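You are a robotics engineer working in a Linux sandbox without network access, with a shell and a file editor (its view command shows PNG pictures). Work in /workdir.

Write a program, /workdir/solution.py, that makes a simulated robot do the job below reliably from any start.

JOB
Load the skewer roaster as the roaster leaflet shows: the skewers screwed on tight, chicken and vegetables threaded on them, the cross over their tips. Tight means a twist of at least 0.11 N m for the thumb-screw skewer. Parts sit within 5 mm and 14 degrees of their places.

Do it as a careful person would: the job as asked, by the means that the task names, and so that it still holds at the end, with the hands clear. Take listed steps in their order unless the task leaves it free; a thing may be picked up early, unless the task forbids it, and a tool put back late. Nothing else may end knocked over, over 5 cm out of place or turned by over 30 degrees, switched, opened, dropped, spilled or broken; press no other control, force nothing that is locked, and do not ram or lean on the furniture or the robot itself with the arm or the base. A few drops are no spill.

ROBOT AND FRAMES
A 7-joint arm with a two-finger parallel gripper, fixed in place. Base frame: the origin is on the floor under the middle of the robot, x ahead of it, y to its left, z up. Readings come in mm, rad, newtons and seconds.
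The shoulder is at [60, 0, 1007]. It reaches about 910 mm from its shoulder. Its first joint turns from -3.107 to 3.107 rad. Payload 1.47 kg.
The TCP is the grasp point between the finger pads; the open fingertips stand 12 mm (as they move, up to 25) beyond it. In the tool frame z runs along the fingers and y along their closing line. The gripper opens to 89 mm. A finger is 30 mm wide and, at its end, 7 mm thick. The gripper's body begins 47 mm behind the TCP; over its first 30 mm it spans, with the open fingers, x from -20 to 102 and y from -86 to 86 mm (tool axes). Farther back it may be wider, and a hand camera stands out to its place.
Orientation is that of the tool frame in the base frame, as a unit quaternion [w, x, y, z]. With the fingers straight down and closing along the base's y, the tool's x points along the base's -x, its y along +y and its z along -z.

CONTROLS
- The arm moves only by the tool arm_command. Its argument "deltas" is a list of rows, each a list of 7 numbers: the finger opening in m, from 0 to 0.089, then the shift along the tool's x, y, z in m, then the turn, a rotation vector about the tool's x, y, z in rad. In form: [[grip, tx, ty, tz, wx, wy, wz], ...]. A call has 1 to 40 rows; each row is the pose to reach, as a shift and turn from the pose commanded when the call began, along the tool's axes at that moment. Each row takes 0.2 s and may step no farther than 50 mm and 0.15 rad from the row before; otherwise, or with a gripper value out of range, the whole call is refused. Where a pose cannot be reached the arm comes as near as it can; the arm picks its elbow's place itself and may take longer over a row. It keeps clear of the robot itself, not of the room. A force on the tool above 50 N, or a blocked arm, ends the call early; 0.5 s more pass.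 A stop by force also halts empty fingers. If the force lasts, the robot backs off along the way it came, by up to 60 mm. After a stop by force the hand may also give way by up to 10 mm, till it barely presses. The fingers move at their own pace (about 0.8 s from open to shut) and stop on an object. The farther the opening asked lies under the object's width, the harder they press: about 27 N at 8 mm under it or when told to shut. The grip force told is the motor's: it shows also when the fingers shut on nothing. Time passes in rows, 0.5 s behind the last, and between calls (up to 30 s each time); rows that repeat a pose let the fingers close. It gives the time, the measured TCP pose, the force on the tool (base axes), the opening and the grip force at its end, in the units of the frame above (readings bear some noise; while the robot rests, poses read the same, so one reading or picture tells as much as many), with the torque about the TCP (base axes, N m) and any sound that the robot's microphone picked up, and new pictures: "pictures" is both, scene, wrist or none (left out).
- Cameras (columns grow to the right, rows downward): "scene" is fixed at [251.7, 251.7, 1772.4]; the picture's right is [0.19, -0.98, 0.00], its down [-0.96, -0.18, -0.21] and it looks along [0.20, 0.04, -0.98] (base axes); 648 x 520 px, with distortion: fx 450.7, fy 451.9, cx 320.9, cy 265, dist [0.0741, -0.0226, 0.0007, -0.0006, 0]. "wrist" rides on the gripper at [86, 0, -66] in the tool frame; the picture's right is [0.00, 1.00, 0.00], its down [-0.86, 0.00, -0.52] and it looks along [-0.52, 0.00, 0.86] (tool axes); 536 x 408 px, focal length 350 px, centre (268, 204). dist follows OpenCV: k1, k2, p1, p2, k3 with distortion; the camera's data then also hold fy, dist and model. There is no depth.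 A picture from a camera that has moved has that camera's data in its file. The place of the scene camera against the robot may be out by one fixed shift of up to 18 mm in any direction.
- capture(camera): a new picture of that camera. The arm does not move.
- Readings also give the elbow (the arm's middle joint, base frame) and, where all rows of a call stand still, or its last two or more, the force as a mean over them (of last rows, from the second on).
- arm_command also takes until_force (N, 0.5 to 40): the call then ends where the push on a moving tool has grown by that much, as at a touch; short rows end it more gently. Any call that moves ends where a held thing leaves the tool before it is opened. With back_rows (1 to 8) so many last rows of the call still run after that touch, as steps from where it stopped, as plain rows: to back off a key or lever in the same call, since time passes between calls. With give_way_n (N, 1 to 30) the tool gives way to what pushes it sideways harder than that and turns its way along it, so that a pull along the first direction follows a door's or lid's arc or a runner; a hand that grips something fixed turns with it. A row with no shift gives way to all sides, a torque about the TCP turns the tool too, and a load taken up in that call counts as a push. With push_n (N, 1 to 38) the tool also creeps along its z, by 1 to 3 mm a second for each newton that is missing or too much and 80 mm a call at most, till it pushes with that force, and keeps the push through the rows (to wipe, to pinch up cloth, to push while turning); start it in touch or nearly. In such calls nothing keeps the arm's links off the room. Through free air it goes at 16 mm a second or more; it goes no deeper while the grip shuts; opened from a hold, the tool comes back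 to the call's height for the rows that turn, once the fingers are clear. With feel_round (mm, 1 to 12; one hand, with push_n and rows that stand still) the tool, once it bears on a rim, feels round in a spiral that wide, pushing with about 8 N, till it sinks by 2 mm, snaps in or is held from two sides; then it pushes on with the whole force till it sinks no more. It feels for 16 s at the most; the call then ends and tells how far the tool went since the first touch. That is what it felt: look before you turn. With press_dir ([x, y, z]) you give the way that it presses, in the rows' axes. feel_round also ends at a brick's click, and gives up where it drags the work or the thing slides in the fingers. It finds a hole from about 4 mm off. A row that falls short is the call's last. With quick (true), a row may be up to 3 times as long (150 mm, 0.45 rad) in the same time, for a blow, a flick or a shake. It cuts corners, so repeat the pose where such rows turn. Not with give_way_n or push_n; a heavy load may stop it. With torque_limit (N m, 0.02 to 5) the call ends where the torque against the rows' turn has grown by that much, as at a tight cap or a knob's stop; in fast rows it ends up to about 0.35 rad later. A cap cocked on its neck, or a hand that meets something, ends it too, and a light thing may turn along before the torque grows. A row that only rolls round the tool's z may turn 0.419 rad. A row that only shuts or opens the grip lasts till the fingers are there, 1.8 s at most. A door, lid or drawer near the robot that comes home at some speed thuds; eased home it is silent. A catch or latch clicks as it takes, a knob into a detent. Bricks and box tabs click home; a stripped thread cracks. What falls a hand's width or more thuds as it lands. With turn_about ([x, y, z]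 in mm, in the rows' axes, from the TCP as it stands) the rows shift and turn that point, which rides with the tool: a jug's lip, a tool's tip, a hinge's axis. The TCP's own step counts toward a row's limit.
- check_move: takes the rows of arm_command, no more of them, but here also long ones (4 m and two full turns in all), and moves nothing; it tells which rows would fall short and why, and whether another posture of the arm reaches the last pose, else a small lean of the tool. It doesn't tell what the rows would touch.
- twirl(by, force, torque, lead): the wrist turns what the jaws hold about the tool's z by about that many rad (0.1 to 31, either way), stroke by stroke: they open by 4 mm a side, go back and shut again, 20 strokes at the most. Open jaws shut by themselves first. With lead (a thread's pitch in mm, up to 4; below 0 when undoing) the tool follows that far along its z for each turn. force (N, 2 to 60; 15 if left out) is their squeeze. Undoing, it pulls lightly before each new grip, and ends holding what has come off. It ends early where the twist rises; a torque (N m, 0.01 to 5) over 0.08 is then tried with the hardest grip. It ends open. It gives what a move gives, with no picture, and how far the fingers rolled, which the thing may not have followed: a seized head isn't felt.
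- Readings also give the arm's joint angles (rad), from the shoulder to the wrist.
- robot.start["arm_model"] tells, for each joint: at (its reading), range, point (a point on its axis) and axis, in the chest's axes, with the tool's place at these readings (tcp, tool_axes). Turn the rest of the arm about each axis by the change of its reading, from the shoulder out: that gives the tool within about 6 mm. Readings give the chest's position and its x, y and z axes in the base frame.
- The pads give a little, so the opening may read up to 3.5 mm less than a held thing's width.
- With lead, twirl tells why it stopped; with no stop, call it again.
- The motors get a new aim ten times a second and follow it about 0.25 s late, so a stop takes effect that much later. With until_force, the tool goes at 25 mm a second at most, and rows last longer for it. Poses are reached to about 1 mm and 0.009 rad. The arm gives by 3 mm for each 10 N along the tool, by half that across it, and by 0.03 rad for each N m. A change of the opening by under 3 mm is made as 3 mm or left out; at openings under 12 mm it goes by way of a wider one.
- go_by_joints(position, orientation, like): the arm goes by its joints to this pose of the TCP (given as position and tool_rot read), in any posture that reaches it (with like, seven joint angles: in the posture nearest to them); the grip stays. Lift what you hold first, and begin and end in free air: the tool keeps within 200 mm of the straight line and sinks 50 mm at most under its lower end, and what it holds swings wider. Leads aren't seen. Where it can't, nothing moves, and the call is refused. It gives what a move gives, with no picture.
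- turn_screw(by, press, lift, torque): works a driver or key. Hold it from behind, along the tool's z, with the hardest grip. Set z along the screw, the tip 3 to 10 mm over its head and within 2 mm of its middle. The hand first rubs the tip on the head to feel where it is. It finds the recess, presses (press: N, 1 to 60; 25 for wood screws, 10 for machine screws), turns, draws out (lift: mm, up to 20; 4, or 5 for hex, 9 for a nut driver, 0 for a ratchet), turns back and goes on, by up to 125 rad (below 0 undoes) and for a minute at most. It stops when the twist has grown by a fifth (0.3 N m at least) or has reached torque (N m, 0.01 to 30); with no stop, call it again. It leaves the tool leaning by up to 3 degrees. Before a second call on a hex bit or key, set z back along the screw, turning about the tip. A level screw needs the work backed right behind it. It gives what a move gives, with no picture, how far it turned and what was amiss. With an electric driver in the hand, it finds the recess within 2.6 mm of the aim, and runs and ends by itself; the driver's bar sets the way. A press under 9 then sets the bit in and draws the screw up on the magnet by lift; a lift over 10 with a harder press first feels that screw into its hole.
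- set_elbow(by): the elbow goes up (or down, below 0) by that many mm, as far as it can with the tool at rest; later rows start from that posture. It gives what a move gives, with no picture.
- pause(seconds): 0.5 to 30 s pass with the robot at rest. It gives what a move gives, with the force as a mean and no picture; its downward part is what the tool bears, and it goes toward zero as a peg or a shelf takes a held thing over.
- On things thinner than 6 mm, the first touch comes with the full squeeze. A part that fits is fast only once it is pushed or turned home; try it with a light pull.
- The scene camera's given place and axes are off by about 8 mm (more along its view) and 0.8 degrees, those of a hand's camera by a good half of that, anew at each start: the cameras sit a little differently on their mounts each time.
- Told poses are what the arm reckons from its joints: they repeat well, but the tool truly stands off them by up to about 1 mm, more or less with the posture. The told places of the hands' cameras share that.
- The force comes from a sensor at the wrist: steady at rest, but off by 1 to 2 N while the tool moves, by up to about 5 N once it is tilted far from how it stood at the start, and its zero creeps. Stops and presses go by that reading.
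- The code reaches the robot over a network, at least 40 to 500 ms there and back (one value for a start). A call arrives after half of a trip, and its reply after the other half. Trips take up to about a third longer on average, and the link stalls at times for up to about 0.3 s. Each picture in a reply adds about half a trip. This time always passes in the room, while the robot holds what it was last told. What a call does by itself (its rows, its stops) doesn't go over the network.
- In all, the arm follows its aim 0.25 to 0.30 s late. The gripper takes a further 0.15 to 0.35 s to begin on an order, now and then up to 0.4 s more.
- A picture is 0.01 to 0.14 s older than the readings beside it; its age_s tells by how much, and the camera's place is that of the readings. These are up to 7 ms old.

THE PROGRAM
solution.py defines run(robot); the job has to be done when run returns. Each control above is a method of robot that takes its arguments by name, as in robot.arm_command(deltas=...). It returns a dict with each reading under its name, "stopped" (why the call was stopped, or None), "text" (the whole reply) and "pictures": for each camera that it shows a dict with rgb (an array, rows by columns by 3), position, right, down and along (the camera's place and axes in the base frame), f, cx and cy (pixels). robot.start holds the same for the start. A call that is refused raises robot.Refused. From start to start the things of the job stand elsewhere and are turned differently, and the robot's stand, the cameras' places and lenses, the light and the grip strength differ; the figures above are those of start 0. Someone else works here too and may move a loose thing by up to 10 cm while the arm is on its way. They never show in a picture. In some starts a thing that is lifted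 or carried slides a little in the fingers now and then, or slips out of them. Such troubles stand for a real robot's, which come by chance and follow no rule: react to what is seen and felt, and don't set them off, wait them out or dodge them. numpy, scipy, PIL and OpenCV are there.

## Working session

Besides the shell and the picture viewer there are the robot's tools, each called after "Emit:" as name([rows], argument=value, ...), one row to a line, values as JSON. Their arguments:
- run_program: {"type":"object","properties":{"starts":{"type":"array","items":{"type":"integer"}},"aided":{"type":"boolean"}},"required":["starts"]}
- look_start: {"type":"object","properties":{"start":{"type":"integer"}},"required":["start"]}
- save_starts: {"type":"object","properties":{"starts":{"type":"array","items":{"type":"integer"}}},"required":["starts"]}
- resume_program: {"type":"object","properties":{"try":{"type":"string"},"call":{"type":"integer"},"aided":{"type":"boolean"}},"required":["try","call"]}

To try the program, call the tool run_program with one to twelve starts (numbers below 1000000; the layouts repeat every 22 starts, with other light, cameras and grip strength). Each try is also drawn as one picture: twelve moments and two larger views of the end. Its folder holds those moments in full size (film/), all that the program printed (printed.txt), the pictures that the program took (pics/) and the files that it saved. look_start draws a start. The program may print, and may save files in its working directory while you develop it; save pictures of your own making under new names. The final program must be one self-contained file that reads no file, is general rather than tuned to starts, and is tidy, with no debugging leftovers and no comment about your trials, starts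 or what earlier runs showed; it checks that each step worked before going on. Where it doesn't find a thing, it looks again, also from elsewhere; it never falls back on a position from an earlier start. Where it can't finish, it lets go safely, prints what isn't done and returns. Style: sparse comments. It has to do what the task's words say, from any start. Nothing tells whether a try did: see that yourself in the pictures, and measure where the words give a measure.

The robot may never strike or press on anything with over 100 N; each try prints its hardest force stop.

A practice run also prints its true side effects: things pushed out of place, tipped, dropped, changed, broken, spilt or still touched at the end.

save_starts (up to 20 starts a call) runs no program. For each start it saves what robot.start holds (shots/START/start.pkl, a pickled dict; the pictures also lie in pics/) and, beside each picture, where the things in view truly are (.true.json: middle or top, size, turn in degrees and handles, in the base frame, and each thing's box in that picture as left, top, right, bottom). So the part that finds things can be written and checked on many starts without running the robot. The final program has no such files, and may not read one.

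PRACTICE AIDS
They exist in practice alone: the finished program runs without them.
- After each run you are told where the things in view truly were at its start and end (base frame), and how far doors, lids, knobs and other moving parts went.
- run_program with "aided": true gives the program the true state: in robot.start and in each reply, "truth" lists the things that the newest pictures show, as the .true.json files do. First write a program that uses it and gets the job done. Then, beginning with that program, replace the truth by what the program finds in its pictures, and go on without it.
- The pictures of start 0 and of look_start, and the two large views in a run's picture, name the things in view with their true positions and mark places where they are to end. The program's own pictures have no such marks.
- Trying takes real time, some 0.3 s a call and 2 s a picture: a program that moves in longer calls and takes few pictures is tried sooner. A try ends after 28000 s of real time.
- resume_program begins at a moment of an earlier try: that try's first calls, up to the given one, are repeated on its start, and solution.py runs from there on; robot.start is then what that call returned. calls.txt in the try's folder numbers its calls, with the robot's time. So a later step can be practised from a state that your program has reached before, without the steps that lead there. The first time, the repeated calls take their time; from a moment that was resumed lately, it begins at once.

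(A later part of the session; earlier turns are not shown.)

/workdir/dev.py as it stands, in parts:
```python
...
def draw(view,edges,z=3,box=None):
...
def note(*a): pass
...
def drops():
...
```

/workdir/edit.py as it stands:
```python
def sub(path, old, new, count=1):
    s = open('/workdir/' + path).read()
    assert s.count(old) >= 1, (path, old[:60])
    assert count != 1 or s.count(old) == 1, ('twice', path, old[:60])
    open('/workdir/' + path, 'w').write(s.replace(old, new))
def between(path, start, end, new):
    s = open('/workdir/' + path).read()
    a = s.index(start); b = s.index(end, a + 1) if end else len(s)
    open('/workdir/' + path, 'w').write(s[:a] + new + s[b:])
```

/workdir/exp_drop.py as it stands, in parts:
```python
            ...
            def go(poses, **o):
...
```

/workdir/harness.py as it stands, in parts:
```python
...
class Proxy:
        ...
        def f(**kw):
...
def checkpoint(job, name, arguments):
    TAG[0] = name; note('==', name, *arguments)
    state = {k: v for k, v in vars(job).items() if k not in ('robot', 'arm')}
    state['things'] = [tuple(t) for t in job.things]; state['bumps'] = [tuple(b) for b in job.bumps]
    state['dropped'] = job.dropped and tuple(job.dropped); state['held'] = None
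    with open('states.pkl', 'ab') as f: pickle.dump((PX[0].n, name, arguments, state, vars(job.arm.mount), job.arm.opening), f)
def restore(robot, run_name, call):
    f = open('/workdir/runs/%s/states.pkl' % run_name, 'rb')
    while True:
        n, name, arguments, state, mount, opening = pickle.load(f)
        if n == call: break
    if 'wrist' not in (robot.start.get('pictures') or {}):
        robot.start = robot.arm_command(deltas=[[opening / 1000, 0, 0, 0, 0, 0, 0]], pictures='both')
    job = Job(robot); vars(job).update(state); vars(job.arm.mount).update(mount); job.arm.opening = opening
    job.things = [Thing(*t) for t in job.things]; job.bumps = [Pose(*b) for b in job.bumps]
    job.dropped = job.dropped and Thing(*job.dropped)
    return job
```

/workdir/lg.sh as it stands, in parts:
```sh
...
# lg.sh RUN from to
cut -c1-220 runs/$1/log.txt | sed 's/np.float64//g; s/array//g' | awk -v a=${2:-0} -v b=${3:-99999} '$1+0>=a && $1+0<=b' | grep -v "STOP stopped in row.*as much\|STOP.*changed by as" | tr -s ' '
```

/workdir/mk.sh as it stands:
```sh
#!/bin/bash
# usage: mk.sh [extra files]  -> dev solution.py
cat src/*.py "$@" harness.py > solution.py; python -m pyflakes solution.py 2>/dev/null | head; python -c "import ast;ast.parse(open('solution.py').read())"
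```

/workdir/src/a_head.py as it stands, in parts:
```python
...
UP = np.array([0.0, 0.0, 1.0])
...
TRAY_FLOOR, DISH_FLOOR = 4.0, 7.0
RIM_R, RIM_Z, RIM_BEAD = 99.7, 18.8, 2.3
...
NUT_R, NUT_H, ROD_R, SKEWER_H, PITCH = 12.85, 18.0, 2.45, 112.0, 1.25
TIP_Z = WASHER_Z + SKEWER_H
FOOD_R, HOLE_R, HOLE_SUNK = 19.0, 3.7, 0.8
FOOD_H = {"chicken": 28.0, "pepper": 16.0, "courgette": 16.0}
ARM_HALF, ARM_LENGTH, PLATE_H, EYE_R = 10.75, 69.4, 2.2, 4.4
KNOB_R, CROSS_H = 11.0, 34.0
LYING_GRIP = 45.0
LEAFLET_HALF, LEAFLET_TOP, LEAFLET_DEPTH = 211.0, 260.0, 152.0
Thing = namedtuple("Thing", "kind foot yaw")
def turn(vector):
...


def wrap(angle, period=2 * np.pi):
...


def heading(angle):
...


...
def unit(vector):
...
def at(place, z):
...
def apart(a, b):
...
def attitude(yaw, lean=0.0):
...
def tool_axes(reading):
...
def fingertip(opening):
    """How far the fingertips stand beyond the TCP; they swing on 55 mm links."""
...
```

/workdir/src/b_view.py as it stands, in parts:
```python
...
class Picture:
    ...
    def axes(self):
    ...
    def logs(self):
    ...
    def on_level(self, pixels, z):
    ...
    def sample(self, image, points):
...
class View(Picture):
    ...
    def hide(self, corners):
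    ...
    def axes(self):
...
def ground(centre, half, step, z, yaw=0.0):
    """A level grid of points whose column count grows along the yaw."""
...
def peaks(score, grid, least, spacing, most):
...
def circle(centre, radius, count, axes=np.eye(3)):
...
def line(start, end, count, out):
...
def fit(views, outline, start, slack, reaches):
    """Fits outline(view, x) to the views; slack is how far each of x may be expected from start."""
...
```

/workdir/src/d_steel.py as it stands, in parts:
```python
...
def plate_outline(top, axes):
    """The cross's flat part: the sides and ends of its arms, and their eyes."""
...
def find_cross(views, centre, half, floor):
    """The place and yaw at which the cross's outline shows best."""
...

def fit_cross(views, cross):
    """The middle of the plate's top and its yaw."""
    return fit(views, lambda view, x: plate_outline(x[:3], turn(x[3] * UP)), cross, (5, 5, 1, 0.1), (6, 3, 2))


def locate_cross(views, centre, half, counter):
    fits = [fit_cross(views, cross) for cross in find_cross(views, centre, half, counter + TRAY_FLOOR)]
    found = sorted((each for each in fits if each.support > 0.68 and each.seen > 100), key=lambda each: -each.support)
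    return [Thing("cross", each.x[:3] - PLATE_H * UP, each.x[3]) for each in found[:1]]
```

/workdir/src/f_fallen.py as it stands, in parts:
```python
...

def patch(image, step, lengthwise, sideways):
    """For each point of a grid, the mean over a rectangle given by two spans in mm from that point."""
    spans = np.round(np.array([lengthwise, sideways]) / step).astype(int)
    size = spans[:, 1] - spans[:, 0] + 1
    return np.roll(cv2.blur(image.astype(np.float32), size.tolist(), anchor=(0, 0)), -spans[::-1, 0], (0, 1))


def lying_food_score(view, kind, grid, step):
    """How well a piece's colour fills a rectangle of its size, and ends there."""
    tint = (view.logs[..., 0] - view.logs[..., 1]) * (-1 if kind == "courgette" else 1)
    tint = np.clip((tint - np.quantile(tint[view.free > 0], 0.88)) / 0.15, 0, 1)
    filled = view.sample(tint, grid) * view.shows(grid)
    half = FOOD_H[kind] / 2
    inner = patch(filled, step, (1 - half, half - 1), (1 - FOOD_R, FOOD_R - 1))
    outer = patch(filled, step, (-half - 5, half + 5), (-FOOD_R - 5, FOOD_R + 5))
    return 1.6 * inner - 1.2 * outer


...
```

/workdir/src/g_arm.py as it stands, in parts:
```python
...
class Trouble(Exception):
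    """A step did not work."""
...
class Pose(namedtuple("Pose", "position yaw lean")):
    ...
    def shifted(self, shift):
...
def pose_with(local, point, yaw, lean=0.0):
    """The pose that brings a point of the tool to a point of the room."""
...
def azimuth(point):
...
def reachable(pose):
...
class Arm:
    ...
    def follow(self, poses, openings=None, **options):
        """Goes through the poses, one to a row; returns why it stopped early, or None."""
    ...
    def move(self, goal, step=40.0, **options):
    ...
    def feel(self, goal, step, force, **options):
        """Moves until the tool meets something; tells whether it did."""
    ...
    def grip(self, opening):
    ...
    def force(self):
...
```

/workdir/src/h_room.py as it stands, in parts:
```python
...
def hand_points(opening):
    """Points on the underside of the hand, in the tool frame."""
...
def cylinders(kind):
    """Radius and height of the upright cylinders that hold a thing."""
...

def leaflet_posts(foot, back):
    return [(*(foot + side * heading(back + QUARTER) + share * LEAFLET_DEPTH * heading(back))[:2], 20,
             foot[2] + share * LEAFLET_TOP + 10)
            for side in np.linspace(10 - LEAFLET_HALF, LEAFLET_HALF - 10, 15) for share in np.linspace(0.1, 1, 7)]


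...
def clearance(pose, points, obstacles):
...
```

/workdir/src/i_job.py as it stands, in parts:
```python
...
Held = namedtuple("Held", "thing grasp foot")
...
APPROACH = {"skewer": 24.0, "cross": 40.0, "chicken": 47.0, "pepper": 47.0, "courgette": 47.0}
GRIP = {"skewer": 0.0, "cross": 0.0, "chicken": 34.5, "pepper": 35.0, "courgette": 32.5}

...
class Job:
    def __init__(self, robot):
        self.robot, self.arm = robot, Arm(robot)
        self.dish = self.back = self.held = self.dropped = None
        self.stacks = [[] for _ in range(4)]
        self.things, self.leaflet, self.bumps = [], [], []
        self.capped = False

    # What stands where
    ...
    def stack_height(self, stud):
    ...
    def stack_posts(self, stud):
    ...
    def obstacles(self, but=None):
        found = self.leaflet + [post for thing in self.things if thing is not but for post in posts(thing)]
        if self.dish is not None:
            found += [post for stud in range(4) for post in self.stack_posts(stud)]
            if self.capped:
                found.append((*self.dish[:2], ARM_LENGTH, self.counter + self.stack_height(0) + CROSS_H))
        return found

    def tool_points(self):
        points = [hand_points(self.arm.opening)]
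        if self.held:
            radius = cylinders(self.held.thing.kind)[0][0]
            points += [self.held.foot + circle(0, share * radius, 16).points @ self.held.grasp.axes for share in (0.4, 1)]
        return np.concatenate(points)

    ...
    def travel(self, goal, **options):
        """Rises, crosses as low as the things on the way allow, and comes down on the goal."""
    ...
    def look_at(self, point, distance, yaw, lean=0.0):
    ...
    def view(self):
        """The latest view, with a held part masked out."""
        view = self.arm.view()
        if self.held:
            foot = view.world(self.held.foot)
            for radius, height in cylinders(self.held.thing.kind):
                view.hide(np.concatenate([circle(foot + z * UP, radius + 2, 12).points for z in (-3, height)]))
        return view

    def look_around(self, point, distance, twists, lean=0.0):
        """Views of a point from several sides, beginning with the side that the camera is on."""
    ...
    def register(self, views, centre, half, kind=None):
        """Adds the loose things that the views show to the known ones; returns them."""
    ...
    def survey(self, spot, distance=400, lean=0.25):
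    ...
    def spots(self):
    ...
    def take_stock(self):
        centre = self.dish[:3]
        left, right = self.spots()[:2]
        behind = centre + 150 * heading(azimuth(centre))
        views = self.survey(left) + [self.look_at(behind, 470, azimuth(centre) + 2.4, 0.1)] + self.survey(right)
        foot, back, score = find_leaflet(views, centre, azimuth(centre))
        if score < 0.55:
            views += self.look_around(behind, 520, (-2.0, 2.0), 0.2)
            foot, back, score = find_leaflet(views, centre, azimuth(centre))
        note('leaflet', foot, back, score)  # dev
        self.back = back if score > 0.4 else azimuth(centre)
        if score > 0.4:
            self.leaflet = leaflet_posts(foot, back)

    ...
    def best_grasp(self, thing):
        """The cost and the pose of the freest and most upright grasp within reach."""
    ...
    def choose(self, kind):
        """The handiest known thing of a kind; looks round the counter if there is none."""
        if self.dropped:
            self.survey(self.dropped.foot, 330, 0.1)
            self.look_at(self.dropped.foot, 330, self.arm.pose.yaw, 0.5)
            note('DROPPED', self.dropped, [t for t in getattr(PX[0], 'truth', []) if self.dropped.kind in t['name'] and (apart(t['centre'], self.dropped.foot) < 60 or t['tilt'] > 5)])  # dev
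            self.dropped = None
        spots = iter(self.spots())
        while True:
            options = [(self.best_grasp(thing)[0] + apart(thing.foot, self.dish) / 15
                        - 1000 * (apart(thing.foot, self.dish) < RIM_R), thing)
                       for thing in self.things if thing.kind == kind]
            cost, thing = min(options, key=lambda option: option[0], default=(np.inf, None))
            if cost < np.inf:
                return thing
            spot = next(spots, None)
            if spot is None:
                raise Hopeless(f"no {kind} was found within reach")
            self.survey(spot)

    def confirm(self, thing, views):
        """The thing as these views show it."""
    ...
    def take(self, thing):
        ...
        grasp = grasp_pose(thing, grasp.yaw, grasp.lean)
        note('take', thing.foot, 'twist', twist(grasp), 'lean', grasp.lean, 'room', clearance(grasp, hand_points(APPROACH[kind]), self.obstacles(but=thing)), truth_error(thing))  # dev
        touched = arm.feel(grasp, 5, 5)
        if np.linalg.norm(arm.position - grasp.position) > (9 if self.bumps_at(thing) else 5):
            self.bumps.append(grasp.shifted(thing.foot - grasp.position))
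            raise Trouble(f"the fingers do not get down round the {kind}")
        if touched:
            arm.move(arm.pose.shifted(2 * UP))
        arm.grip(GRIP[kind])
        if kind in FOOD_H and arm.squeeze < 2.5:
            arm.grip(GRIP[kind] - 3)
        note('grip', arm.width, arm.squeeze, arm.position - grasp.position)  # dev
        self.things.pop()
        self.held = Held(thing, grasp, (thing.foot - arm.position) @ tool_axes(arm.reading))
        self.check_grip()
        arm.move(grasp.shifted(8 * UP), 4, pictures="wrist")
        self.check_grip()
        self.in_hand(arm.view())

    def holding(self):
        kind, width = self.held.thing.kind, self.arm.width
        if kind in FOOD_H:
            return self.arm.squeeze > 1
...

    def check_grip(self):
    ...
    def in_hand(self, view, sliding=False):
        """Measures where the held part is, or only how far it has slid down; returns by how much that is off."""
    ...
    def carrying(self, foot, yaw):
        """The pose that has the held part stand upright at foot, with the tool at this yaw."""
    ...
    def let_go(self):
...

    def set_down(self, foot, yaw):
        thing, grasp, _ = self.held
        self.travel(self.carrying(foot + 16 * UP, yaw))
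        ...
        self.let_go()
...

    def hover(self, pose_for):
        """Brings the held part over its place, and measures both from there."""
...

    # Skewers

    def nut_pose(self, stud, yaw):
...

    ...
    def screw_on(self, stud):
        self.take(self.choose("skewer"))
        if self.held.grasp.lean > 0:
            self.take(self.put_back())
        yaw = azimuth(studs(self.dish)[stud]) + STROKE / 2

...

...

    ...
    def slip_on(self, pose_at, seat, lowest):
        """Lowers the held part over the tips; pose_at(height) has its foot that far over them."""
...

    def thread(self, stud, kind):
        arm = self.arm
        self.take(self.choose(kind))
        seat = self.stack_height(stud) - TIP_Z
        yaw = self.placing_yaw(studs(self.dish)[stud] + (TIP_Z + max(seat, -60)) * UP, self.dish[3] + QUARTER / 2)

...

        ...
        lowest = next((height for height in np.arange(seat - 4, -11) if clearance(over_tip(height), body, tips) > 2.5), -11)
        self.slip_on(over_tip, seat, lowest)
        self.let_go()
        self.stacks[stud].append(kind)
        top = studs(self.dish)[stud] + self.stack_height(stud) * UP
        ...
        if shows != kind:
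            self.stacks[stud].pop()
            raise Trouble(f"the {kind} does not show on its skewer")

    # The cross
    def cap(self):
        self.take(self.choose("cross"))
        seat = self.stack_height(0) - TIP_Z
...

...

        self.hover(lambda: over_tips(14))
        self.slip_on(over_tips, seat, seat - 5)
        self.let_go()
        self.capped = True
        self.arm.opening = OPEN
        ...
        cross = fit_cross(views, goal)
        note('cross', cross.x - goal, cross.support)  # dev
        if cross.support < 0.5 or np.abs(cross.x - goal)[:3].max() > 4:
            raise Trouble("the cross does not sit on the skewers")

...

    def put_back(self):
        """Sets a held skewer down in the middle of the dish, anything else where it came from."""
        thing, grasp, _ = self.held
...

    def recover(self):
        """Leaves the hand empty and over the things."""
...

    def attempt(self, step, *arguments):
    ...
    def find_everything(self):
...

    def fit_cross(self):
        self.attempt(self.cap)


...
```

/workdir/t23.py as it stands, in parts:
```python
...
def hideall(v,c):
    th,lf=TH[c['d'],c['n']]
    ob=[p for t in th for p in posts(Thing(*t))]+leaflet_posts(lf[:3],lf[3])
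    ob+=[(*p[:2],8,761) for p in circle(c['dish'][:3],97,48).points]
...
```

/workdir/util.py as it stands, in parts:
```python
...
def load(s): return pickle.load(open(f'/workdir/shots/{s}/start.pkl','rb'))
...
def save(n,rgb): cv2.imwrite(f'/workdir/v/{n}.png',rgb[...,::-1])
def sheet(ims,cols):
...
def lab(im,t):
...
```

View /workdir/v/a.png

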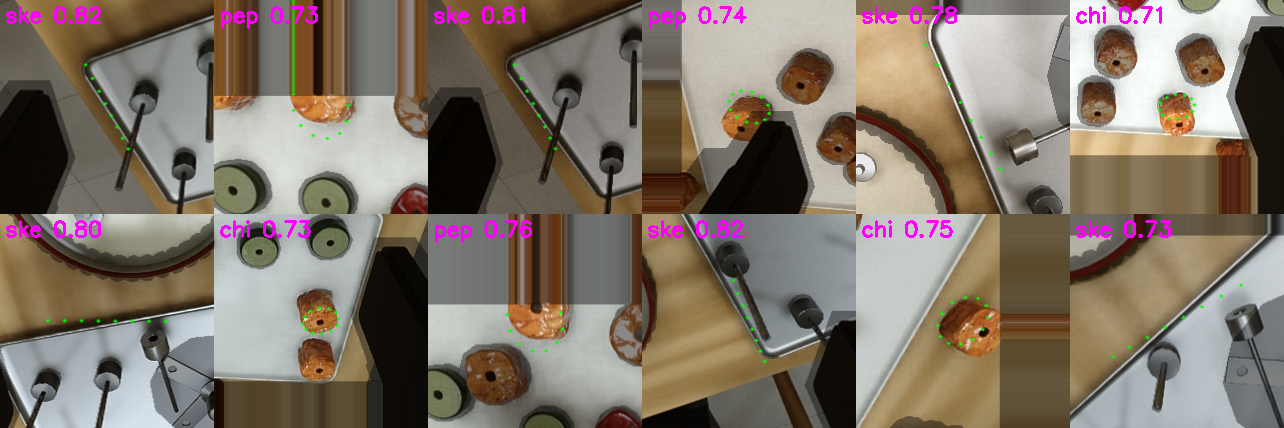

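```bash
cd /workdir && python - <<'EOF'
from edit import *
between('src/f_fallen.py','def lying_food_score',None,'''def food_rater(view, kind):
    """Rates the points of a grid by how well the piece's colour fills a rectangle of its size there."""
    tint = (view.logs[..., 0] - view.logs[..., 1]) * (-1 if kind == "courgette" else 1)
    tint = np.clip((tint - np.quantile(tint[view.free > 0], 0.88)) / 0.15, 0, 1) * view.free
    half = FOOD_H[kind] / 2

    def rate(grid):
        filled = view.sample(tint, grid)
        return (1.8 * patch(filled, (1 - half, half - 1), (1 - FOOD_R, FOOD_R - 1))
                - 1.3 * patch(filled, (-half - 5, half + 5), (-FOOD_R - 5, FOOD_R + 5)))

    return rate


def skewer_rater(view):
    """Rates the points of a grid by how clearly the flanks of a rod and the outline of a nut show there."""
    foot, top, tip = np.array([0, NUT_H, SKEWER_H]) - LYING_GRIP
    layers = np.dstack([view.logs[..., ::2], view.free])

    def rate(grid):
        image = view.sample(layers, grid)
        dx, dy = (np.maximum(*cv2.split(np.abs(cv2.Sobel(image, -1, *order)))[:2]) / 8 for order in ((1, 0), (0, 1)))
        along, across = (cv2.dilate(np.clip((a - 2 * b) / 0.06, 0, 1) * image[..., 2], np.ones((3, 3)))
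                         for a, b in ((dy, dx), (dx, dy)))

        def sides(start, end, radius):
            return [patch(along, (start, end), (y, y)) for y in (-radius, radius)]

        beyond = np.maximum(np.minimum(*sides(foot - 25, foot - 8, ROD_R)), np.minimum(*sides(tip + 10, tip + 27, ROD_R)))
        rod = np.minimum(*sides(top + 4, tip - 10, ROD_R)) - 0.5 * beyond
        nut = np.minimum(*np.subtract(sides(foot + 3, top - 3, NUT_R), 0.6 * np.array(sides(top + 8, top + 45, NUT_R))))
        ends = np.minimum(*(patch(across, (x - 1, x + 1), (-10, 10)) for x in (foot, top)))
        return np.cbrt(np.maximum(rod, 0) * np.maximum(nut, 0) * (0.25 + ends))

    return rate


def find_lying(view, kind, centre, half, counter):
    """The best score for a lying part, and the part: where to grip its axis, and the way its top points."""
    rate = skewer_rater(view) if kind == "skewer" else food_rater(view, kind)
    found = []
    for yaw in np.radians(np.arange(0, 360, 3) if kind == "skewer" else np.arange(0, 180, 6)):
        grid = ground(centre, half + 70, LYING_STEP, counter + lying_height(kind) + 2, yaw)
        margin = (slice(int(70 / LYING_STEP), -int(70 / LYING_STEP)),) * 2
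        found += [(score, Thing(kind, point, yaw)) for point, score in peaks(rate(grid)[margin], grid[margin], -1, 1, 1)]
    return max(found, key=lambda each: each[0])


''')
between('src/f_fallen.py','def patch','def food_rater','''def lying_height(kind):
    return NUT_R - 2 if kind == "skewer" else FOOD_R


def patch(image, lengthwise, sideways):
    """For each point of a grid, the mean over a rectangle given by two spans in mm from that point."""
    spans = np.round(np.array([lengthwise, sideways]) / LYING_STEP).astype(int)
    size = spans[:, 1] - spans[:, 0] + 1
    return np.roll(cv2.blur(image, size.tolist(), anchor=(0, 0)), -spans[::-1, 0], (0, 1))


''')
sub('src/a_head.py','LYING_GRIP = 45.0','LYING_GRIP, LYING_STEP = 45.0, 1.25')
sub('t23.py',"for t in th for p in","for t in th if t[0]!='cross' for p in")
EOF
cat > t26.py <<'EOF'
from t23 import *
ims=[]; part=int(sys.argv[1])
for i,c in enumerate([c for c in drops() if c['kind']=='skewer']):
    if i%2!=part: continue
    R=[]; t0=time.time()
    for v in c['V']: hideall(v,c); R.append((*find_lying(v,'skewer',c['spot'],170,740),v))
    o=['%.2f'%r[0] for r in R]
    for v in c['D']: hideall(v,c); o.append('D%.2f'%find_lying(v,'skewer',v.on_level(v.middle,755),40,740)[0])
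    s,th,v=max(R,key=lambda r:r[0]); v.rgb*=(0.6+0.4*v.free[...,None])
    ims.append(lab(draw(v,[line(th.foot-45*heading(th.yaw),th.foot+67*heading(th.yaw),8,UP)],1,(214,180)),'%s %d %.2f'%(c['d'][-2:],c['n'],s)))
    print(c['d'][-2:],c['n'],o,'%.0fs'%(time.time()-t0))
pickle.dump(ims,open('ims%d.pkl'%part,'wb'))
EOF
(python t26.py 0 > o1.txt &  python t26.py 1 > o2.txt; wait); sort o1.txt o2.txt; python -c "
from util import *
save('a',sheet(pickle.load(open('ims0.pkl','rb'))+pickle.load(open('ims1.pkl','rb')),6))"
```

```text
60 138 ['0.86', '0.94', '0.91'] 7s
60 45 ['0.70', '0.67', '0.71'] 7s
60 97 ['0.74', '0.91', '0.94'] 7s
61 141 ['0.85', '0.92', '0.94'] 7s
61 52 ['0.68', '0.68', '0.69'] 7s
61 98 ['0.80', '0.86', '1.00'] 7s
62 102 ['0.93', '0.68', '0.86', 'D1.04'] 7s
62 153 ['0.96', '0.77', '0.94', 'D0.73', 'D1.05'] 7s
62 51 ['0.95', '0.97', '1.01', 'D1.06'] 7s
63 135 ['0.98', '0.96', '0.87', 'D0.62', 'D0.91'] 8s
63 46 ['0.95', '0.92', '0.92'] 7s
63 90 ['0.90', '0.94', '0.72'] 7s
64 144 ['0.96', '1.01', '0.90'] 7s
64 50 ['0.78', '0.91', '1.02'] 7s
64 96 ['1.00', '0.94', '0.85'] 7s
65 139 ['1.05', '0.90', '0.66'] 6s
65 46 ['0.71', '0.70', '0.73'] 7s
65 94 ['0.91', '0.92', '0.95'] 6s
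```

View /workdir/v/a.png

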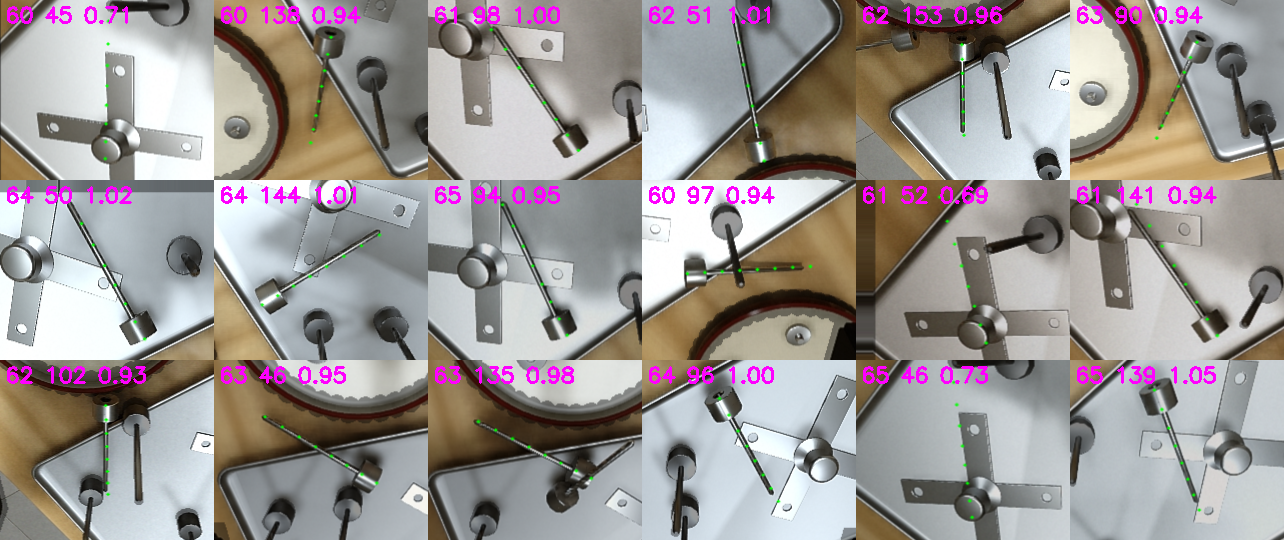

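```bash
cd /workdir && python - <<'EOF'
from edit import *
between('src/d_steel.py','def fit_cross','def locate_cross','''def fit_cross(views, cross):
    """The middle of the plate's top, its yaw, and its tilt about x and y."""
    return fit(views, lambda view, x: plate_outline(x[:3], turn([*x[4:], 0]) @ turn(x[3] * UP)),
               np.r_[cross, 0, 0][:6], (5, 5, 2, 0.1, 0.03, 0.03), (8, 5, 3, 2))


''')
sub('src/i_job.py','np.abs(cross.x - goal)[:3].max()','np.abs(cross.x[:3] - goal[:3]).max()')
sub('src/i_job.py',"cross.x - goal, cross.support","cross.x[:4] - goal, cross.x[4:], cross.support")
EOF
cat > t27.py <<'EOF'
from dev import *
for c in drops():
    if c['kind'] in('cross','skewer'):
        T=[t for t in c['T'] if 'cross' in t['name']]
        F=[fit_cross(c['V'],x) for x in find_cross(c['V'],c['spot'],231,c['dish'][2]+4)]
        if T: print(c['d'][-2:],c['n'],T[0]['centre'],T[0]['tilt'],[(f.x[:3]-T[0]['centre']+14.8*UP,np.degrees(f.x[4:]).round(),round(f.support,2),int(f.seen)) for f in F[:1]],[round(f.support,2) for f in F[1:]])
EOF
python t27.py | sed 's/array//g; s/np.float64//g'
```

```text
60 45 [648.0, 116.0, 761.0] 0 [(([ 1.17,  0.58, -0.24]), ([-0.,  0.]), (0.83), 379)] [(0.27)]
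60 97 [648.0, 116.0, 761.0] 0 [(([1.07, 0.6 , 0.02]), ([0., 1.]), (0.88), 431)] [(0.34)]
60 138 [648.0, 116.0, 761.0] 0 [(([ 0.87,  0.65, -0.37]), ([0., 1.]), (0.8), 377)] [(0.27)]
60 151 [640.0, 126.0, 761.0] 0 [(([ 1.01, -0.2 ,  0.12]), ([ 0., -0.]), (0.9), 431)] [(0.35)]
61 52 [656.0, 97.0, 761.0] 0 [(([-0.31, -0.1 , -0.45]), ([0., 1.]), (0.83), 377)] [(0.34)]
61 98 [656.0, 97.0, 761.0] 0 [(([-0.24, -0.16,  0.02]), ([-0.,  0.]), (0.88), 403)] [(0.31)]
61 141 [656.0, 97.0, 761.0] 0 [(([-0.42, -0.22, -0.21]), ([-0.,  0.]), (0.84), 299)] [(0.39)]
61 154 [656.0, 96.0, 761.0] 0 [(([0.04, 0.02, 0.33]), ([0., 0.]), (0.93), 432)] [(0.43)]
62 51 [496.0, -467.0, 761.0] 0 [(([ 0.09, -0.39,  0.09]), ([0., 0.]), (0.86), 338)] [(0.34)]
62 102 [496.0, -467.0, 761.0] 0 [(([-0.07, -0.49, -0.02]), ([ 0., -0.]), (0.84), 359)] [(0.4)]
62 153 [496.0, -467.0, 761.0] 0 [(([-92.44, 131.49,   1.14]), ([2., 3.]), (0.39), 432)] [(0.41)]
62 170 [487.0, -385.0, 766.0] 5 [(([-0.11,  0.41, -0.34]), ([ 5., -0.]), (0.95), 432)] [(0.46)]
63 46 [677.0, 252.0, 761.0] 0 [(([0.5 , 0.56, 0.18]), ([-1.,  0.]), (0.89), 432)] [(0.45)]
63 90 [677.0, 252.0, 761.0] 0 [(([0.38, 0.61, 0.08]), ([0., 0.]), (0.77), 385)] [(0.45)]
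63 135 [677.0, 252.0, 761.0] 0 [(([ 0.14,  0.35, -0.21]), ([0., 0.]), (0.78), 396)] [(0.39)]
63 151 [629.0, 292.0, 765.0] 4 [(([-0.21,  1.17,  0.17]), ([2., 3.]), (0.91), 429)] [(0.38)]
64 50 [615.0, 157.0, 761.0] 0 [(([ 0.8 , -0.95, -0.03]), ([-0.,  0.]), (0.87), 406)] [(0.25)]
64 96 [615.0, 157.0, 761.0] 0 [(([ 0.64, -0.85, -0.58]), ([ 0., -0.]), (0.87), 416)] [(0.31)]
64 144 [615.0, 157.0, 761.0] 0 [(([ 0.78, -0.96, -0.67]), ([-0., -0.]), (0.86), 381)] [(0.39)]
64 161 [552.0, 218.0, 766.0] 5 [(([-0.79,  0.29, -0.16]), ([3., 4.]), (0.96), 432)] [(0.34)]
65 46 [506.0, -333.0, 761.0] 0 [(([ 0.83, -0.42, -0.08]), ([1., 0.]), (0.81), 400)] [(0.26)]
65 94 [506.0, -333.0, 761.0] 0 [(([ 0.58, -0.24,  0.2 ]), ([0., 0.]), (0.84), 429)] [(0.34)]
65 139 [506.0, -333.0, 761.0] 0 [(([ 0.52, -0.1 ,  0.28]), ([-0., -0.]), (0.87), 409)] [(0.3)]
65 152 [508.0, -330.0, 761.0] 0 [(([-0.03,  0.13,  0.25]), ([ 0., -0.]), (0.91), 432)] [(0.33)]
```

```bash
cd /workdir && python - <<'EOF'
from edit import *
J='src/i_job.py'
sub(J,'''GRIP = {"skewer": 0.0,''','''NEEDED = {"skewer": 4, "cross": 1, "chicken": 8, "pepper": 2, "courgette": 2}
LEAN_RANGE = (-0.45, 1.1)
GRIP = {"skewer": 0.0,''')
sub(J,"self.things, self.leaflet, self.bumps = [], [], []","self.things, self.stock, self.leaflet, self.bumps = [], [], [], []")
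sub(J,'''            found += [post for stud in range(4) for post in self.stack_posts(stud)]
''','''            found += [post for stud in range(4) for post in self.stack_posts(stud)] + rim_posts(self.dish)
''')
sub('src/h_room.py','def leaflet_posts','''def rim_posts(dish):
    return [(x, y, 6, z) for x, y, z in circle(dish[:3] + (RIM_Z + RIM_BEAD) * UP, RIM_R - 3, 56).points]


def leaflet_posts''')
sub(J,'''            radius = cylinders(self.held.thing.kind)[0][0]
            points += [self.held.foot + circle(0, share * radius, 16).points @ self.held.grasp.axes for share in (0.4, 1)]
''','''            for radius, height in cylinders(self.held.thing.kind):
                rings = [circle(0, 0.4 * radius, 16), circle(0, radius, 16), circle(height * UP, radius, 8)]
                points += [self.held.foot + ring.points @ self.held.grasp.axes for ring in rings]
''')
sub(J,'''        self.back = back if score > 0.4 else azimuth(centre)
''','''        self.stock = list(self.things)
        self.back = back if score > 0.4 else azimuth(centre)
''')
between(J,'''        if self.dropped:
            self.survey(self.dropped.foot''','        spots = iter(self.spots())','''        if self.dropped:
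            dropped, self.dropped = self.dropped, None
            self.search(dropped.kind, dropped.foot, 330, 0.1)
''')
sub(J,'''            self.survey(spot)

    def confirm''','''            self.search(kind, spot, 400, 0.25)

    def confirm''')
between(J,'''        arm.grip(GRIP[kind])
        if kind in FOOD_H''','    def holding','''        self.shut_on(kind)
        note('grip', arm.width, arm.squeeze, arm.position - grasp.position)  # dev
        self.things.pop()
        self.held = Held(thing, grasp, (thing.foot - arm.position) @ tool_axes(arm.reading))
        self.check_grip()
        arm.move(grasp.shifted(8 * UP), 4, pictures="wrist")
        self.check_grip()
        self.in_hand(arm.view())

    def fetch(self, kind):
        """Takes a part; one that stood on a rim, or a skewer that is held askew, is first set down anew."""
        self.take(self.choose(kind))
        thing, grasp, _ = self.held
        if thing.foot[2] > self.counter + TRAY_FLOOR + 2 or kind == "skewer" and grasp.lean > 0:
            self.take(self.put_back())

    def shut_on(self, kind):
        self.arm.grip(GRIP[kind])
        if kind in FOOD_H and self.arm.squeeze < 2.5:
            self.arm.grip(GRIP[kind] - 3)

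''')
sub(J,'''        self.take(self.choose("skewer"))
        if self.held.grasp.lean > 0:
            self.take(self.put_back())
''','''        self.fetch("skewer")
''')
sub(J,'self.take(self.choose(kind))\n        seat','self.fetch(kind)\n        seat')
sub(J,'self.take(self.choose("cross"))','self.fetch("cross")')
between(J,'    def set_down','    def hover','''    def free_place(self):
        """The handiest level place with room for the held part, and the tool's yaw there."""
        thing = self.held.thing
        places = [(0, other.foot) for other in self.stock if other.kind == thing.kind] + [(40, thing.foot)]
        if thing.kind == "skewer":
            places.append((0, self.dish[:3] + DISH_FLOOR * UP))
        points, obstacles = self.tool_points(), self.obstacles()
        options = []
        for cost, place in places:
            for wrist in np.arange(-2.4, 2.5, 0.3):
                pose = self.carrying(place, azimuth(place) + wrist)
                if reachable(pose) and reachable(pose.shifted(60 * UP)):
                    tight = max(12 - clearance(pose, points, obstacles), 0)
                    options.append((cost + 6 * tight + apart(place, self.dish) / 10 + 8 * abs(wrist), place, pose.yaw))
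        if not options:
            raise Trouble(f"there is no place to set the {thing.kind} down")
        return min(options, key=lambda option: option[0])[1:]

    def put_back(self):
        arm, (thing, grasp, local) = self.arm, self.held
        place, yaw = self.free_place()
        self.travel(self.carrying(place + 18 * UP, yaw))
        if arm.feel(self.carrying(place - 14 * UP, yaw), 1, 3):
            arm.move(arm.pose.shifted(UP))
        thing = Thing(thing.kind, at(arm.position + tool_axes(arm.reading) @ local, place[2]), thing.yaw + yaw - grasp.yaw)
        self.let_go()
        self.things.append(thing)
        return thing

''')
between(J,'''    def put_back(self):
        """Sets a held skewer''','    def recover','')
sub(J,'    # Skewers\n','''    # Parts that have fallen over

    def missing(self, kind):
        placed = sum(stack.count(kind) for stack in self.stacks)
        return placed + sum(thing.kind == kind for thing in self.things) < NEEDED[kind]

    def search(self, kind, spot, distance, lean):
        """Surveys a spot, and stands up a part of this kind that lies there."""
        views = self.survey(spot, distance, lean)
        for _ in range(3):
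            part = self.find_fallen(kind, views, spot, 0.6 * distance) if kind != "cross" and self.missing(kind) else None
            plan = part and self.lying_grasp(part)
            if not plan:
                return
            spot, distance = self.stand_up(part, *plan), 300
            views = self.survey(spot, distance, 0.1)

    def best_lying(self, kind, views, centre, half):
        """The best score for a lying part in these views, once the known things are masked out."""
        for x, y, radius, top in self.obstacles():
            if kind != "skewer" or top > self.counter + 45:
                for view in views:
                    view.hide(np.concatenate([circle(np.array([x, y, z]), radius, 12).points for z in (self.counter, top)]))
        return max((find_lying(view, kind, centre, half, self.counter) for view in views), key=lambda each: each[0])

    def find_fallen(self, kind, views, centre, half):
        for _ in range(3):
            score, part = self.best_lying(kind, views, centre, half)
            note('lying', score, part)  # dev
            if score < (0.78 if kind == "skewer" else 0.45):
                break
            self.register(self.look_around(part.foot, 260, (-0.7, 0.7)), part.foot, 130, kind)
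            above = self.look_at(part.foot, 240, self.arm.pose.yaw, 0.55)
            score, near = self.best_lying(kind, [above], part.foot, 30)
            note('lying close', score, near)  # dev
            if score > 0.58 and (kind != "skewer" or abs(wrap(near.yaw - part.yaw)) < 0.4):
                return near
            for view in views:
                view.hide(circle(part.foot, 25, 12).points)
        return None

    def lying_grasp(self, part):
        """The grasp across a lying part that lets it swing furthest upright, and the lean after that swing."""
        swing, least = (1.65, 1.25) if part.kind == "skewer" else (1.3, 1.05)
        points, obstacles = hand_points(APPROACH[part.kind] + 3), self.obstacles()
        options = []
        for side in (1, -1):
            for lean in np.linspace(*LEAN_RANGE, 32):
                pose = pose_with(np.array([0, 0, fingertip(30) - 9]), part.foot, part.yaw + (side < 0) * np.pi, lean)
                pose = pose.shifted(max(self.counter + 6 - (pose.position + points @ pose.axes.T)[:, 2].min(), 0) * UP)
                room = clearance(pose, points, obstacles)
                if room > -3 and reachable(pose) and reachable(pose.shifted(50 * UP)):
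                    for way in (side,) if part.kind == "skewer" else (1, -1):
                        end = np.clip(lean + way * swing, *LEAN_RANGE)
                        merit = abs(end - lean) if abs(end - lean) > least else -abs(lean - 0.3) / 10
                        options.append((merit + min(room, 6) / 40 - abs(lean) / 100, pose, end if merit > 0 else lean))
        note('lying grasp', len(options), max(options, key=lambda option: option[0], default=None))  # dev
        return max(options, key=lambda option: option[0])[1:] if options else None

    def stand_up(self, part, grasp, lean):
        """Swings a lying part upright, or with no change of lean only brings it nearer; returns its new place."""
        arm, kind = self.arm, part.kind
        arm.opening = APPROACH[kind] + 3
        self.travel(grasp.shifted(45 * UP))
        if arm.feel(grasp.shifted(-5 * UP if kind == "skewer" else 0), 3, 4):
            arm.move(arm.pose.shifted(1.5 * UP))
        self.shut_on(kind)
        height = lying_height(kind) if lean == grasp.lean else FOOD_H.get(kind, 2 * LYING_GRIP) / 2
        foot = (part.foot - arm.position) @ tool_axes(arm.reading) - height * UP @ attitude(0, lean)
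        self.held = Held(part._replace(foot=at(part.foot, self.counter + TRAY_FLOOR)), grasp._replace(lean=lean), foot)
        note('lying grip', arm.width, arm.squeeze, arm.position - grasp.position)  # dev
        self.check_grip()
        arm.move(arm.pose.shifted(45 * UP), 10)
        self.check_grip()
        self.put_back()
        return self.things.pop().foot

    # Skewers
''')
# releasing
sub(J,'''        self.slip_on(over_tip, seat, lowest)
        self.let_go()
''','''        self.release_on(over_tip, seat, lowest)
''')
sub(J,'''        self.slip_on(over_tips, seat, seat - 5)
        self.let_go()
''','''        self.release_on(over_tips, seat, seat + 1.5)
''')
sub(J,'''    def thread(self, stud, kind):''','''    def release_on(self, pose_at, seat, lowest):
        """Slips the held part on, takes any sideways strain off it, and lets go."""
        arm, unloaded = self.arm, self.arm.force()
        try:
            self.slip_on(pose_at, seat, lowest)
            strain = at(arm.force() - unloaded, 0)
            if np.linalg.norm(strain) > 1.5:
                arm.follow([arm.pose.shifted(1.3 * unit(strain))] * 2)
                note('strain', strain, arm.force() - unloaded)  # dev
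        except Trouble:
            if self.holding():
                raise
        self.let_go()

    def thread(self, stud, kind):''')
sub(J,'''            self.stacks[stud].pop()
''','''            self.stacks[stud].pop()
            self.dropped = Thing(kind, self.dish[:3], 0.0)
''')
EOF
grep -n "def cap" -A22 src/i_job.py
```

```text
685:    def cap(self):
686-        self.fetch("cross")
687-        seat = self.stack_height(0) - TIP_Z
688-        first = self.placing_yaw(self.dish[:3] + (TIP_Z + seat) * UP, self.dish[3])
689-
690-        def over_tips(height):
691-            thing, grasp, _ = self.held
692-            yaw = first + wrap(grasp.yaw + self.dish[3] - thing.yaw - first, QUARTER)
693-            return self.carrying(self.dish[:3] + (TIP_Z + height) * UP, yaw)
694-
695-        self.hover(lambda: over_tips(14))
696-        self.release_on(over_tips, seat, seat + 1.5)
697-        self.capped = True
698-        self.arm.opening = OPEN
699-        views = self.look_around(self.dish[:3] + 100 * UP, 260, (-0.8, 0.8))
700-        goal = self.dish + [0, 0, self.stack_height(0) + PLATE_H, 0]
701-        cross = fit_cross(views, goal)
702-        note('cross', cross.x[:4] - goal, cross.x[4:], cross.support)  # dev
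703-        if cross.support < 0.5 or np.abs(cross.x[:3] - goal[:3]).max() > 4:
704-            raise Trouble("the cross does not sit on the skewers")
705-
706-    # The whole
707-
```

```bash
cd /workdir && python - <<'EOF'
from edit import *
J='src/i_job.py'
sub(J,'''            if self.capped:
                found.append((*self.dish[:2], ARM_LENGTH, self.counter + self.stack_height(0) + CROSS_H))
''','')
sub(J,'        self.capped = False\n','')
sub(J,'        self.capped = True\n','')
sub(J,'''            raise Trouble("the cross does not sit''','''            self.dropped = Thing("cross", self.dish[:3], 0.0)
            raise Trouble("the cross does not sit''')
sub('harness.py',"    state['dropped']","    state['stock'] = [tuple(t) for t in job.stock]\n    state['dropped']")
sub('harness.py',"    job.dropped = job.dropped and","    job.stock = [Thing(*t) for t in job.stock]\n    job.dropped = job.dropped and")
EOF
cat > exp_drop.py <<'EOF'


def run(robot):
    job = Job(robot); arm = job.arm; job.find_everything()
    rng = np.random.default_rng(int(job.dish[0] * 100))
    def regain(kind):
        try:
            dropped, job.dropped = job.dropped, None
            if dropped: job.search(kind, dropped.foot, 330, 0.1)
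            for t in [t for t in job.things if t.kind == kind and t.foot[2] > job.counter + 6]:
                note('RAISED', t); job.take(t); job.put_back()
        finally:
            note('RESULT', kind, 'missing', job.missing(kind), [(t['name'][:9], t['centre'], t['tilt']) for t in PX[0].truth if 3 < t['tilt'] < 175])
    for kind in ["skewer", "chicken", "pepper", "skewer", "chicken", "cross"]:
        try:
            things = [t for t in job.things if t.kind == kind and job.best_grasp(t)[0] < 100]
            if not things: continue
            job.take(things[rng.integers(len(things))])
            goal = job.carrying(job.dish[:3] + (TIP_Z + 32 if kind != "skewer" else 32) * UP, azimuth(job.dish[:3]) + (2.5 if kind == "skewer" else 0))
            def go(poses, **o):
                k = int(rng.integers(3, max(4, int(len(poses) * 0.6))))
                poses = poses[:k + 3]
                if kind == "chicken":
                    poses = [p._replace(lean=p.lean + min(0.05 * i, 0.4)) for i, p in enumerate(poses)]
                arm.follow(poses, [arm.opening] * (k - 1) + [60.0] * (len(poses) - k + 1))
            arm.go = go; job.travel(goal); del arm.go
            arm.grip(70.0); job.recover(); note('DROP', kind)
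            job.attempt(regain, kind)
        except Trouble as e:
            note('GAVE UP', e); vars(arm).pop('go', None); job.recover()
EOF
./mk.sh exp_drop.py
```

```text
(no output)
```

Emit:
run_program(starts=[60,61,62,63], aided=true)

```text
start 60: the program ran to its end; ended at 383 s after 124 calls; force stops 0; side effects: none; picture: runs/021_start60/film.png
truly, at the start (base frame, mm): spiced chicken chunk middle [238.0, 539.0, 758.0], turned 122.0 degrees; spiced chicken chunk middle [381.0, 601.0, 754.0], turned 162.0 degrees; red pepper chunk middle [381.0, 470.0, 752.0], turned -42.0 degrees; spiced chicken chunk middle [247.0, 674.0, 754.0], turned -138.0 degrees; spiced chicken chunk middle [279.0, 469.0, 758.0], turned 23.0 degrees; courgette round middle [288.0, 367.0, 752.0], turned -22.0 degrees; spiced chicken chunk middle [119.0, 537.0, 754.0], turned 45.0 degrees; spiced chicken chunk middle [232.0, 417.0, 758.0], turned 48.0 degrees; courgette round middle [241.0, 315.0, 752.0], turned -2.0 degrees; spiced chicken chunk middle [172.0, 590.0, 754.0], turned 21.0 degrees; spiced chicken chunk middle [185.0, 365.0, 758.0], turned 73.0 degrees; red pepper chunk middle [334.0, 418.0, 752.0], turned 18.0 degrees; top cross middle [648.0, 116.0, 761.0], turned -45.0 degrees; thumb-screw skewer middle [490.0, 29.0, 800.0], turned -45.0 degrees; thumb-screw skewer middle [561.0, -41.0, 800.0], turned -45.0 degrees; thumb-screw skewer middle [538.0, 77.0, 800.0], turned -45.0 degrees
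truly, at the end (base frame, mm): spiced chicken chunk middle [218.0, 484.0, 758.0], turned 120.0 degrees; spiced chicken chunk middle [407.0, 613.0, 754.0], turned 170.0 degrees; red pepper chunk middle [382.0, 471.0, 752.0], turned -50.0 degrees; spiced chicken chunk middle [342.0, 585.0, 760.0], turned -150.0 degrees; spiced chicken chunk middle [279.0, 469.0, 758.0], turned 23.0 degrees; courgette round middle [288.0, 367.0, 752.0], turned -22.0 degrees; spiced chicken chunk middle [119.0, 537.0, 754.0], turned 45.0 degrees; spiced chicken chunk middle [232.0, 417.0, 758.0], turned 48.0 degrees; spiced chicken chunk middle [172.0, 590.0, 754.0], turned 21.0 degrees; spiced chicken chunk middle [185.0, 365.0, 758.0], turned 73.0 degrees; red pepper chunk middle [334.0, 418.0, 752.0], turned 18.0 degrees; top cross middle [649.0, 116.0, 761.0], turned -50.0 degrees; thumb-screw skewer middle [492.0, 66.0, 800.0], turned -18.0 degrees; thumb-screw skewer middle [561.0, -41.0, 800.0], turned -45.0 degrees; thumb-screw skewer middle [609.0, 7.0, 800.0], turned -45.0 degrees; steel tray middle [600.0, 68.0, 745.0], turned -45.0 degrees

start 61: the program ran to its end; ended at 218 s after 81 calls; force stops 0; side effects: none; picture: runs/021_start61/film.png
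truly, at the start (base frame, mm): spiced chicken chunk middle [166.0, 590.0, 754.0], turned -46.0 degrees; spiced chicken chunk middle [382.0, 629.0, 754.0], turned 112.0 degrees; red pepper chunk middle [346.0, 506.0, 752.0], turned 56.0 degrees; spiced chicken chunk middle [273.0, 607.0, 758.0], turned -178.0 degrees; spiced chicken chunk middle [278.0, 476.0, 758.0], turned 20.0 degrees; courgette round middle [303.0, 361.0, 752.0], turned -50.0 degrees; spiced chicken chunk middle [196.0, 479.0, 758.0], turned 133.0 degrees; spiced chicken chunk middle [250.0, 403.0, 758.0], turned -85.0 degrees; courgette round middle [220.0, 308.0, 752.0], turned -140.0 degrees; spiced chicken chunk middle [41.0, 465.0, 754.0], turned -123.0 degrees; spiced chicken chunk middle [179.0, 377.0, 758.0], turned 70.0 degrees; red pepper chunk middle [346.0, 426.0, 752.0], turned 46.0 degrees; top cross middle [656.0, 97.0, 761.0], turned 145.0 degrees; thumb-screw skewer middle [490.0, 33.0, 800.0], turned -42.0 degrees; thumb-screw skewer middle [564.0, -33.0, 800.0], turned -42.0 degrees; thumb-screw skewer middle [535.0, 84.0, 800.0], turned -42.0 degrees
truly, at the end (base frame, mm): spiced chicken chunk middle [166.0, 590.0, 754.0], turned -46.0 degrees; spiced chicken chunk middle [382.0, 629.0, 754.0], turned 112.0 degrees; red pepper chunk middle [346.0, 506.0, 752.0], turned 56.0 degrees; spiced chicken chunk middle [273.0, 607.0, 758.0], turned -178.0 degrees; spiced chicken chunk middle [278.0, 476.0, 758.0], turned 20.0 degrees; courgette round middle [303.0, 361.0, 752.0], turned -50.0 degrees; spiced chicken chunk middle [196.0, 479.0, 758.0], turned 133.0 degrees; spiced chicken chunk middle [250.0, 403.0, 758.0], turned -85.0 degrees; courgette round middle [220.0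, 308.0, 752.0], turned -140.0 degrees; spiced chicken chunk middle [41.0, 465.0, 754.0], turned -123.0 degrees; spiced chicken chunk middle [179.0, 377.0, 758.0], turned 70.0 degrees; red pepper chunk middle [346.0, 426.0, 752.0], turned 46.0 degrees; top cross middle [656.0, 97.0, 761.0], turned 145.0 degrees; thumb-screw skewer middle [490.0, 33.0, 800.0], turned -42.0 degrees; thumb-screw skewer middle [564.0, -33.0, 800.0], turned -42.0 degrees; thumb-screw skewer middle [433.0, 264.0, 802.0], turned -98.0 degrees

start 62: the program ran to its end; ended at 261 s after 96 calls; force stops 0; side effects: none; picture: runs/021_start62/film.png
truly, at the start (base frame, mm): spiced chicken chunk middle [507.0, 204.0, 754.0], turned 7.0 degrees; spiced chicken chunk middle [658.0, 147.0, 754.0], turned -43.0 degrees; red pepper chunk middle [553.0, -35.0, 752.0], turned -90.0 degrees; spiced chicken chunk middle [561.0, 124.0, 758.0], turned -114.0 degrees; spiced chicken chunk middle [483.0, 40.0, 758.0], turned -25.0 degrees; courgette round middle [413.0, -35.0, 752.0], turned -70.0 degrees; spiced chicken chunk middle [401.0, 109.0, 758.0], turned -174.0 degrees; spiced chicken chunk middle [413.0, 40.0, 758.0], turned 0.0 degrees; courgette round middle [343.0, -35.0, 752.0], turned -50.0 degrees; spiced chicken chunk middle [491.0, 138.0, 758.0], turned 58.0 degrees; spiced chicken chunk middle [343.0, 40.0, 758.0], turned 25.0 degrees; red pepper chunk middle [483.0, -35.0, 752.0], turned -30.0 degrees; top cross middle [496.0, -467.0, 761.0], turned -92.0 degrees; thumb-screw skewer middle [325.0, -412.0, 800.0], turned -92.0 degrees; thumb-screw skewer middle [322.0, -511.0, 800.0], turned -92.0 degrees; thumb-screw skewer middle [393.0, -414.0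, 800.0], turned -92.0 degrees
truly, at the end (base frame, mm): spiced chicken chunk middle [507.0, 204.0, 754.0], turned 7.0 degrees; spiced chicken chunk middle [658.0, 147.0, 754.0], turned -43.0 degrees; red pepper chunk middle [553.0, -35.0, 752.0], turned -90.0 degrees; spiced chicken chunk middle [561.0, 124.0, 758.0], turned -114.0 degrees; spiced chicken chunk middle [483.0, 40.0, 758.0], turned -25.0 degrees; courgette round middle [413.0, -35.0, 752.0], turned -70.0 degrees; spiced chicken chunk middle [401.0, 109.0, 758.0], turned -174.0 degrees; spiced chicken chunk middle [413.0, 40.0, 758.0], turned 0.0 degrees; courgette round middle [343.0, -35.0, 752.0], turned -50.0 degrees; spiced chicken chunk middle [491.0, 138.0, 758.0], turned 58.0 degrees; spiced chicken chunk middle [343.0, 40.0, 758.0], turned 25.0 degrees; red pepper chunk middle [483.0, -35.0, 752.0], turned -30.0 degrees; top cross middle [496.0, -467.0, 761.0], turned -92.0 degrees; thumb-screw skewer middle [325.0, -412.0, 800.0], turned -92.0 degrees; thumb-screw skewer middle [439.0, -215.0, 802.0], turned 49.0 degrees; thumb-screw skewer middle [359.0, -484.0, 752.0], turned -13.0 degrees

start 63: the program ran to its end; ended at 469 s after 140 calls; force stops 0; side effects: none; picture: runs/021_start63/film.png
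truly, at the start (base frame, mm): spiced chicken chunk middle [202.0, 585.0, 758.0], turned 152.0 degrees; spiced chicken chunk middle [363.0, 631.0, 758.0], turned -5.0 degrees; red pepper chunk middle [416.0, 578.0, 752.0], turned -45.0 degrees; spiced chicken chunk middle [272.0, 641.0, 758.0], turned 40.0 degrees; spiced chicken chunk middle [313.0, 582.0, 758.0], turned 20.0 degrees; courgette round middle [317.0, 479.0, 752.0], turned -25.0 degrees; spiced chicken chunk middle [226.0, 727.0, 754.0], turned -64.0 degrees; spiced chicken chunk middle [248.0, 523.0, 758.0], turned -9.0 degrees; courgette round middle [261.0, 422.0, 752.0], turned 94.0 degrees; spiced chicken chunk middle [88.0, 577.0, 754.0], turned -29.0 degrees; spiced chicken chunk middle [208.0, 468.0, 758.0], turned -167.0 degrees; red pepper chunk middle [366.0, 529.0, 752.0], turned 15.0 degrees; top cross middle [677.0, 252.0, 761.0], turned -44.0 degrees; thumb-screw skewer middle [521.0, 161.0, 800.0], turned -44.0 degrees; thumb-screw skewer middle [594.0, 92.0, 800.0], turned -44.0 degrees; thumb-screw skewer middle [568.0, 210.0, 800.0], turned -44.0 degrees
truly, at the end (base frame, mm): spiced chicken chunk middle [202.0, 585.0, 758.0], turned 152.0 degrees; spiced chicken chunk middle [365.0, 631.0, 758.0], turned -3.0 degrees; red pepper chunk middle [459.0, 499.0, 748.0], turned -59.0 degrees; spiced chicken chunk middle [272.0, 641.0, 758.0], turned 40.0 degrees; spiced chicken chunk middle [316.0, 586.0, 758.0], turned 22.0 degrees; courgette round middle [317.0, 479.0, 752.0], turned -25.0 degrees; spiced chicken chunk middle [320.0, 661.0, 758.0], turned -116.0 degrees; spiced chicken chunk middle [246.0, 521.0, 758.0], turned -8.0 degrees; courgette round middle [261.0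, 422.0, 752.0], turned 94.0 degrees; spiced chicken chunk middle [297.0, 546.0, 758.0], turned -54.0 degrees; spiced chicken chunk middle [208.0, 468.0, 758.0], turned -167.0 degrees; red pepper chunk middle [366.0, 529.0, 752.0], turned 15.0 degrees; top cross middle [679.0, 251.0, 761.0], turned -38.0 degrees; thumb-screw skewer middle [515.0, 262.0, 796.0], turned 44.0 degrees; thumb-screw skewer middle [464.0, 366.0, 802.0], turned -56.0 degrees; thumb-screw skewer middle [542.0, 271.0, 761.0], turned 15.0 degrees
```

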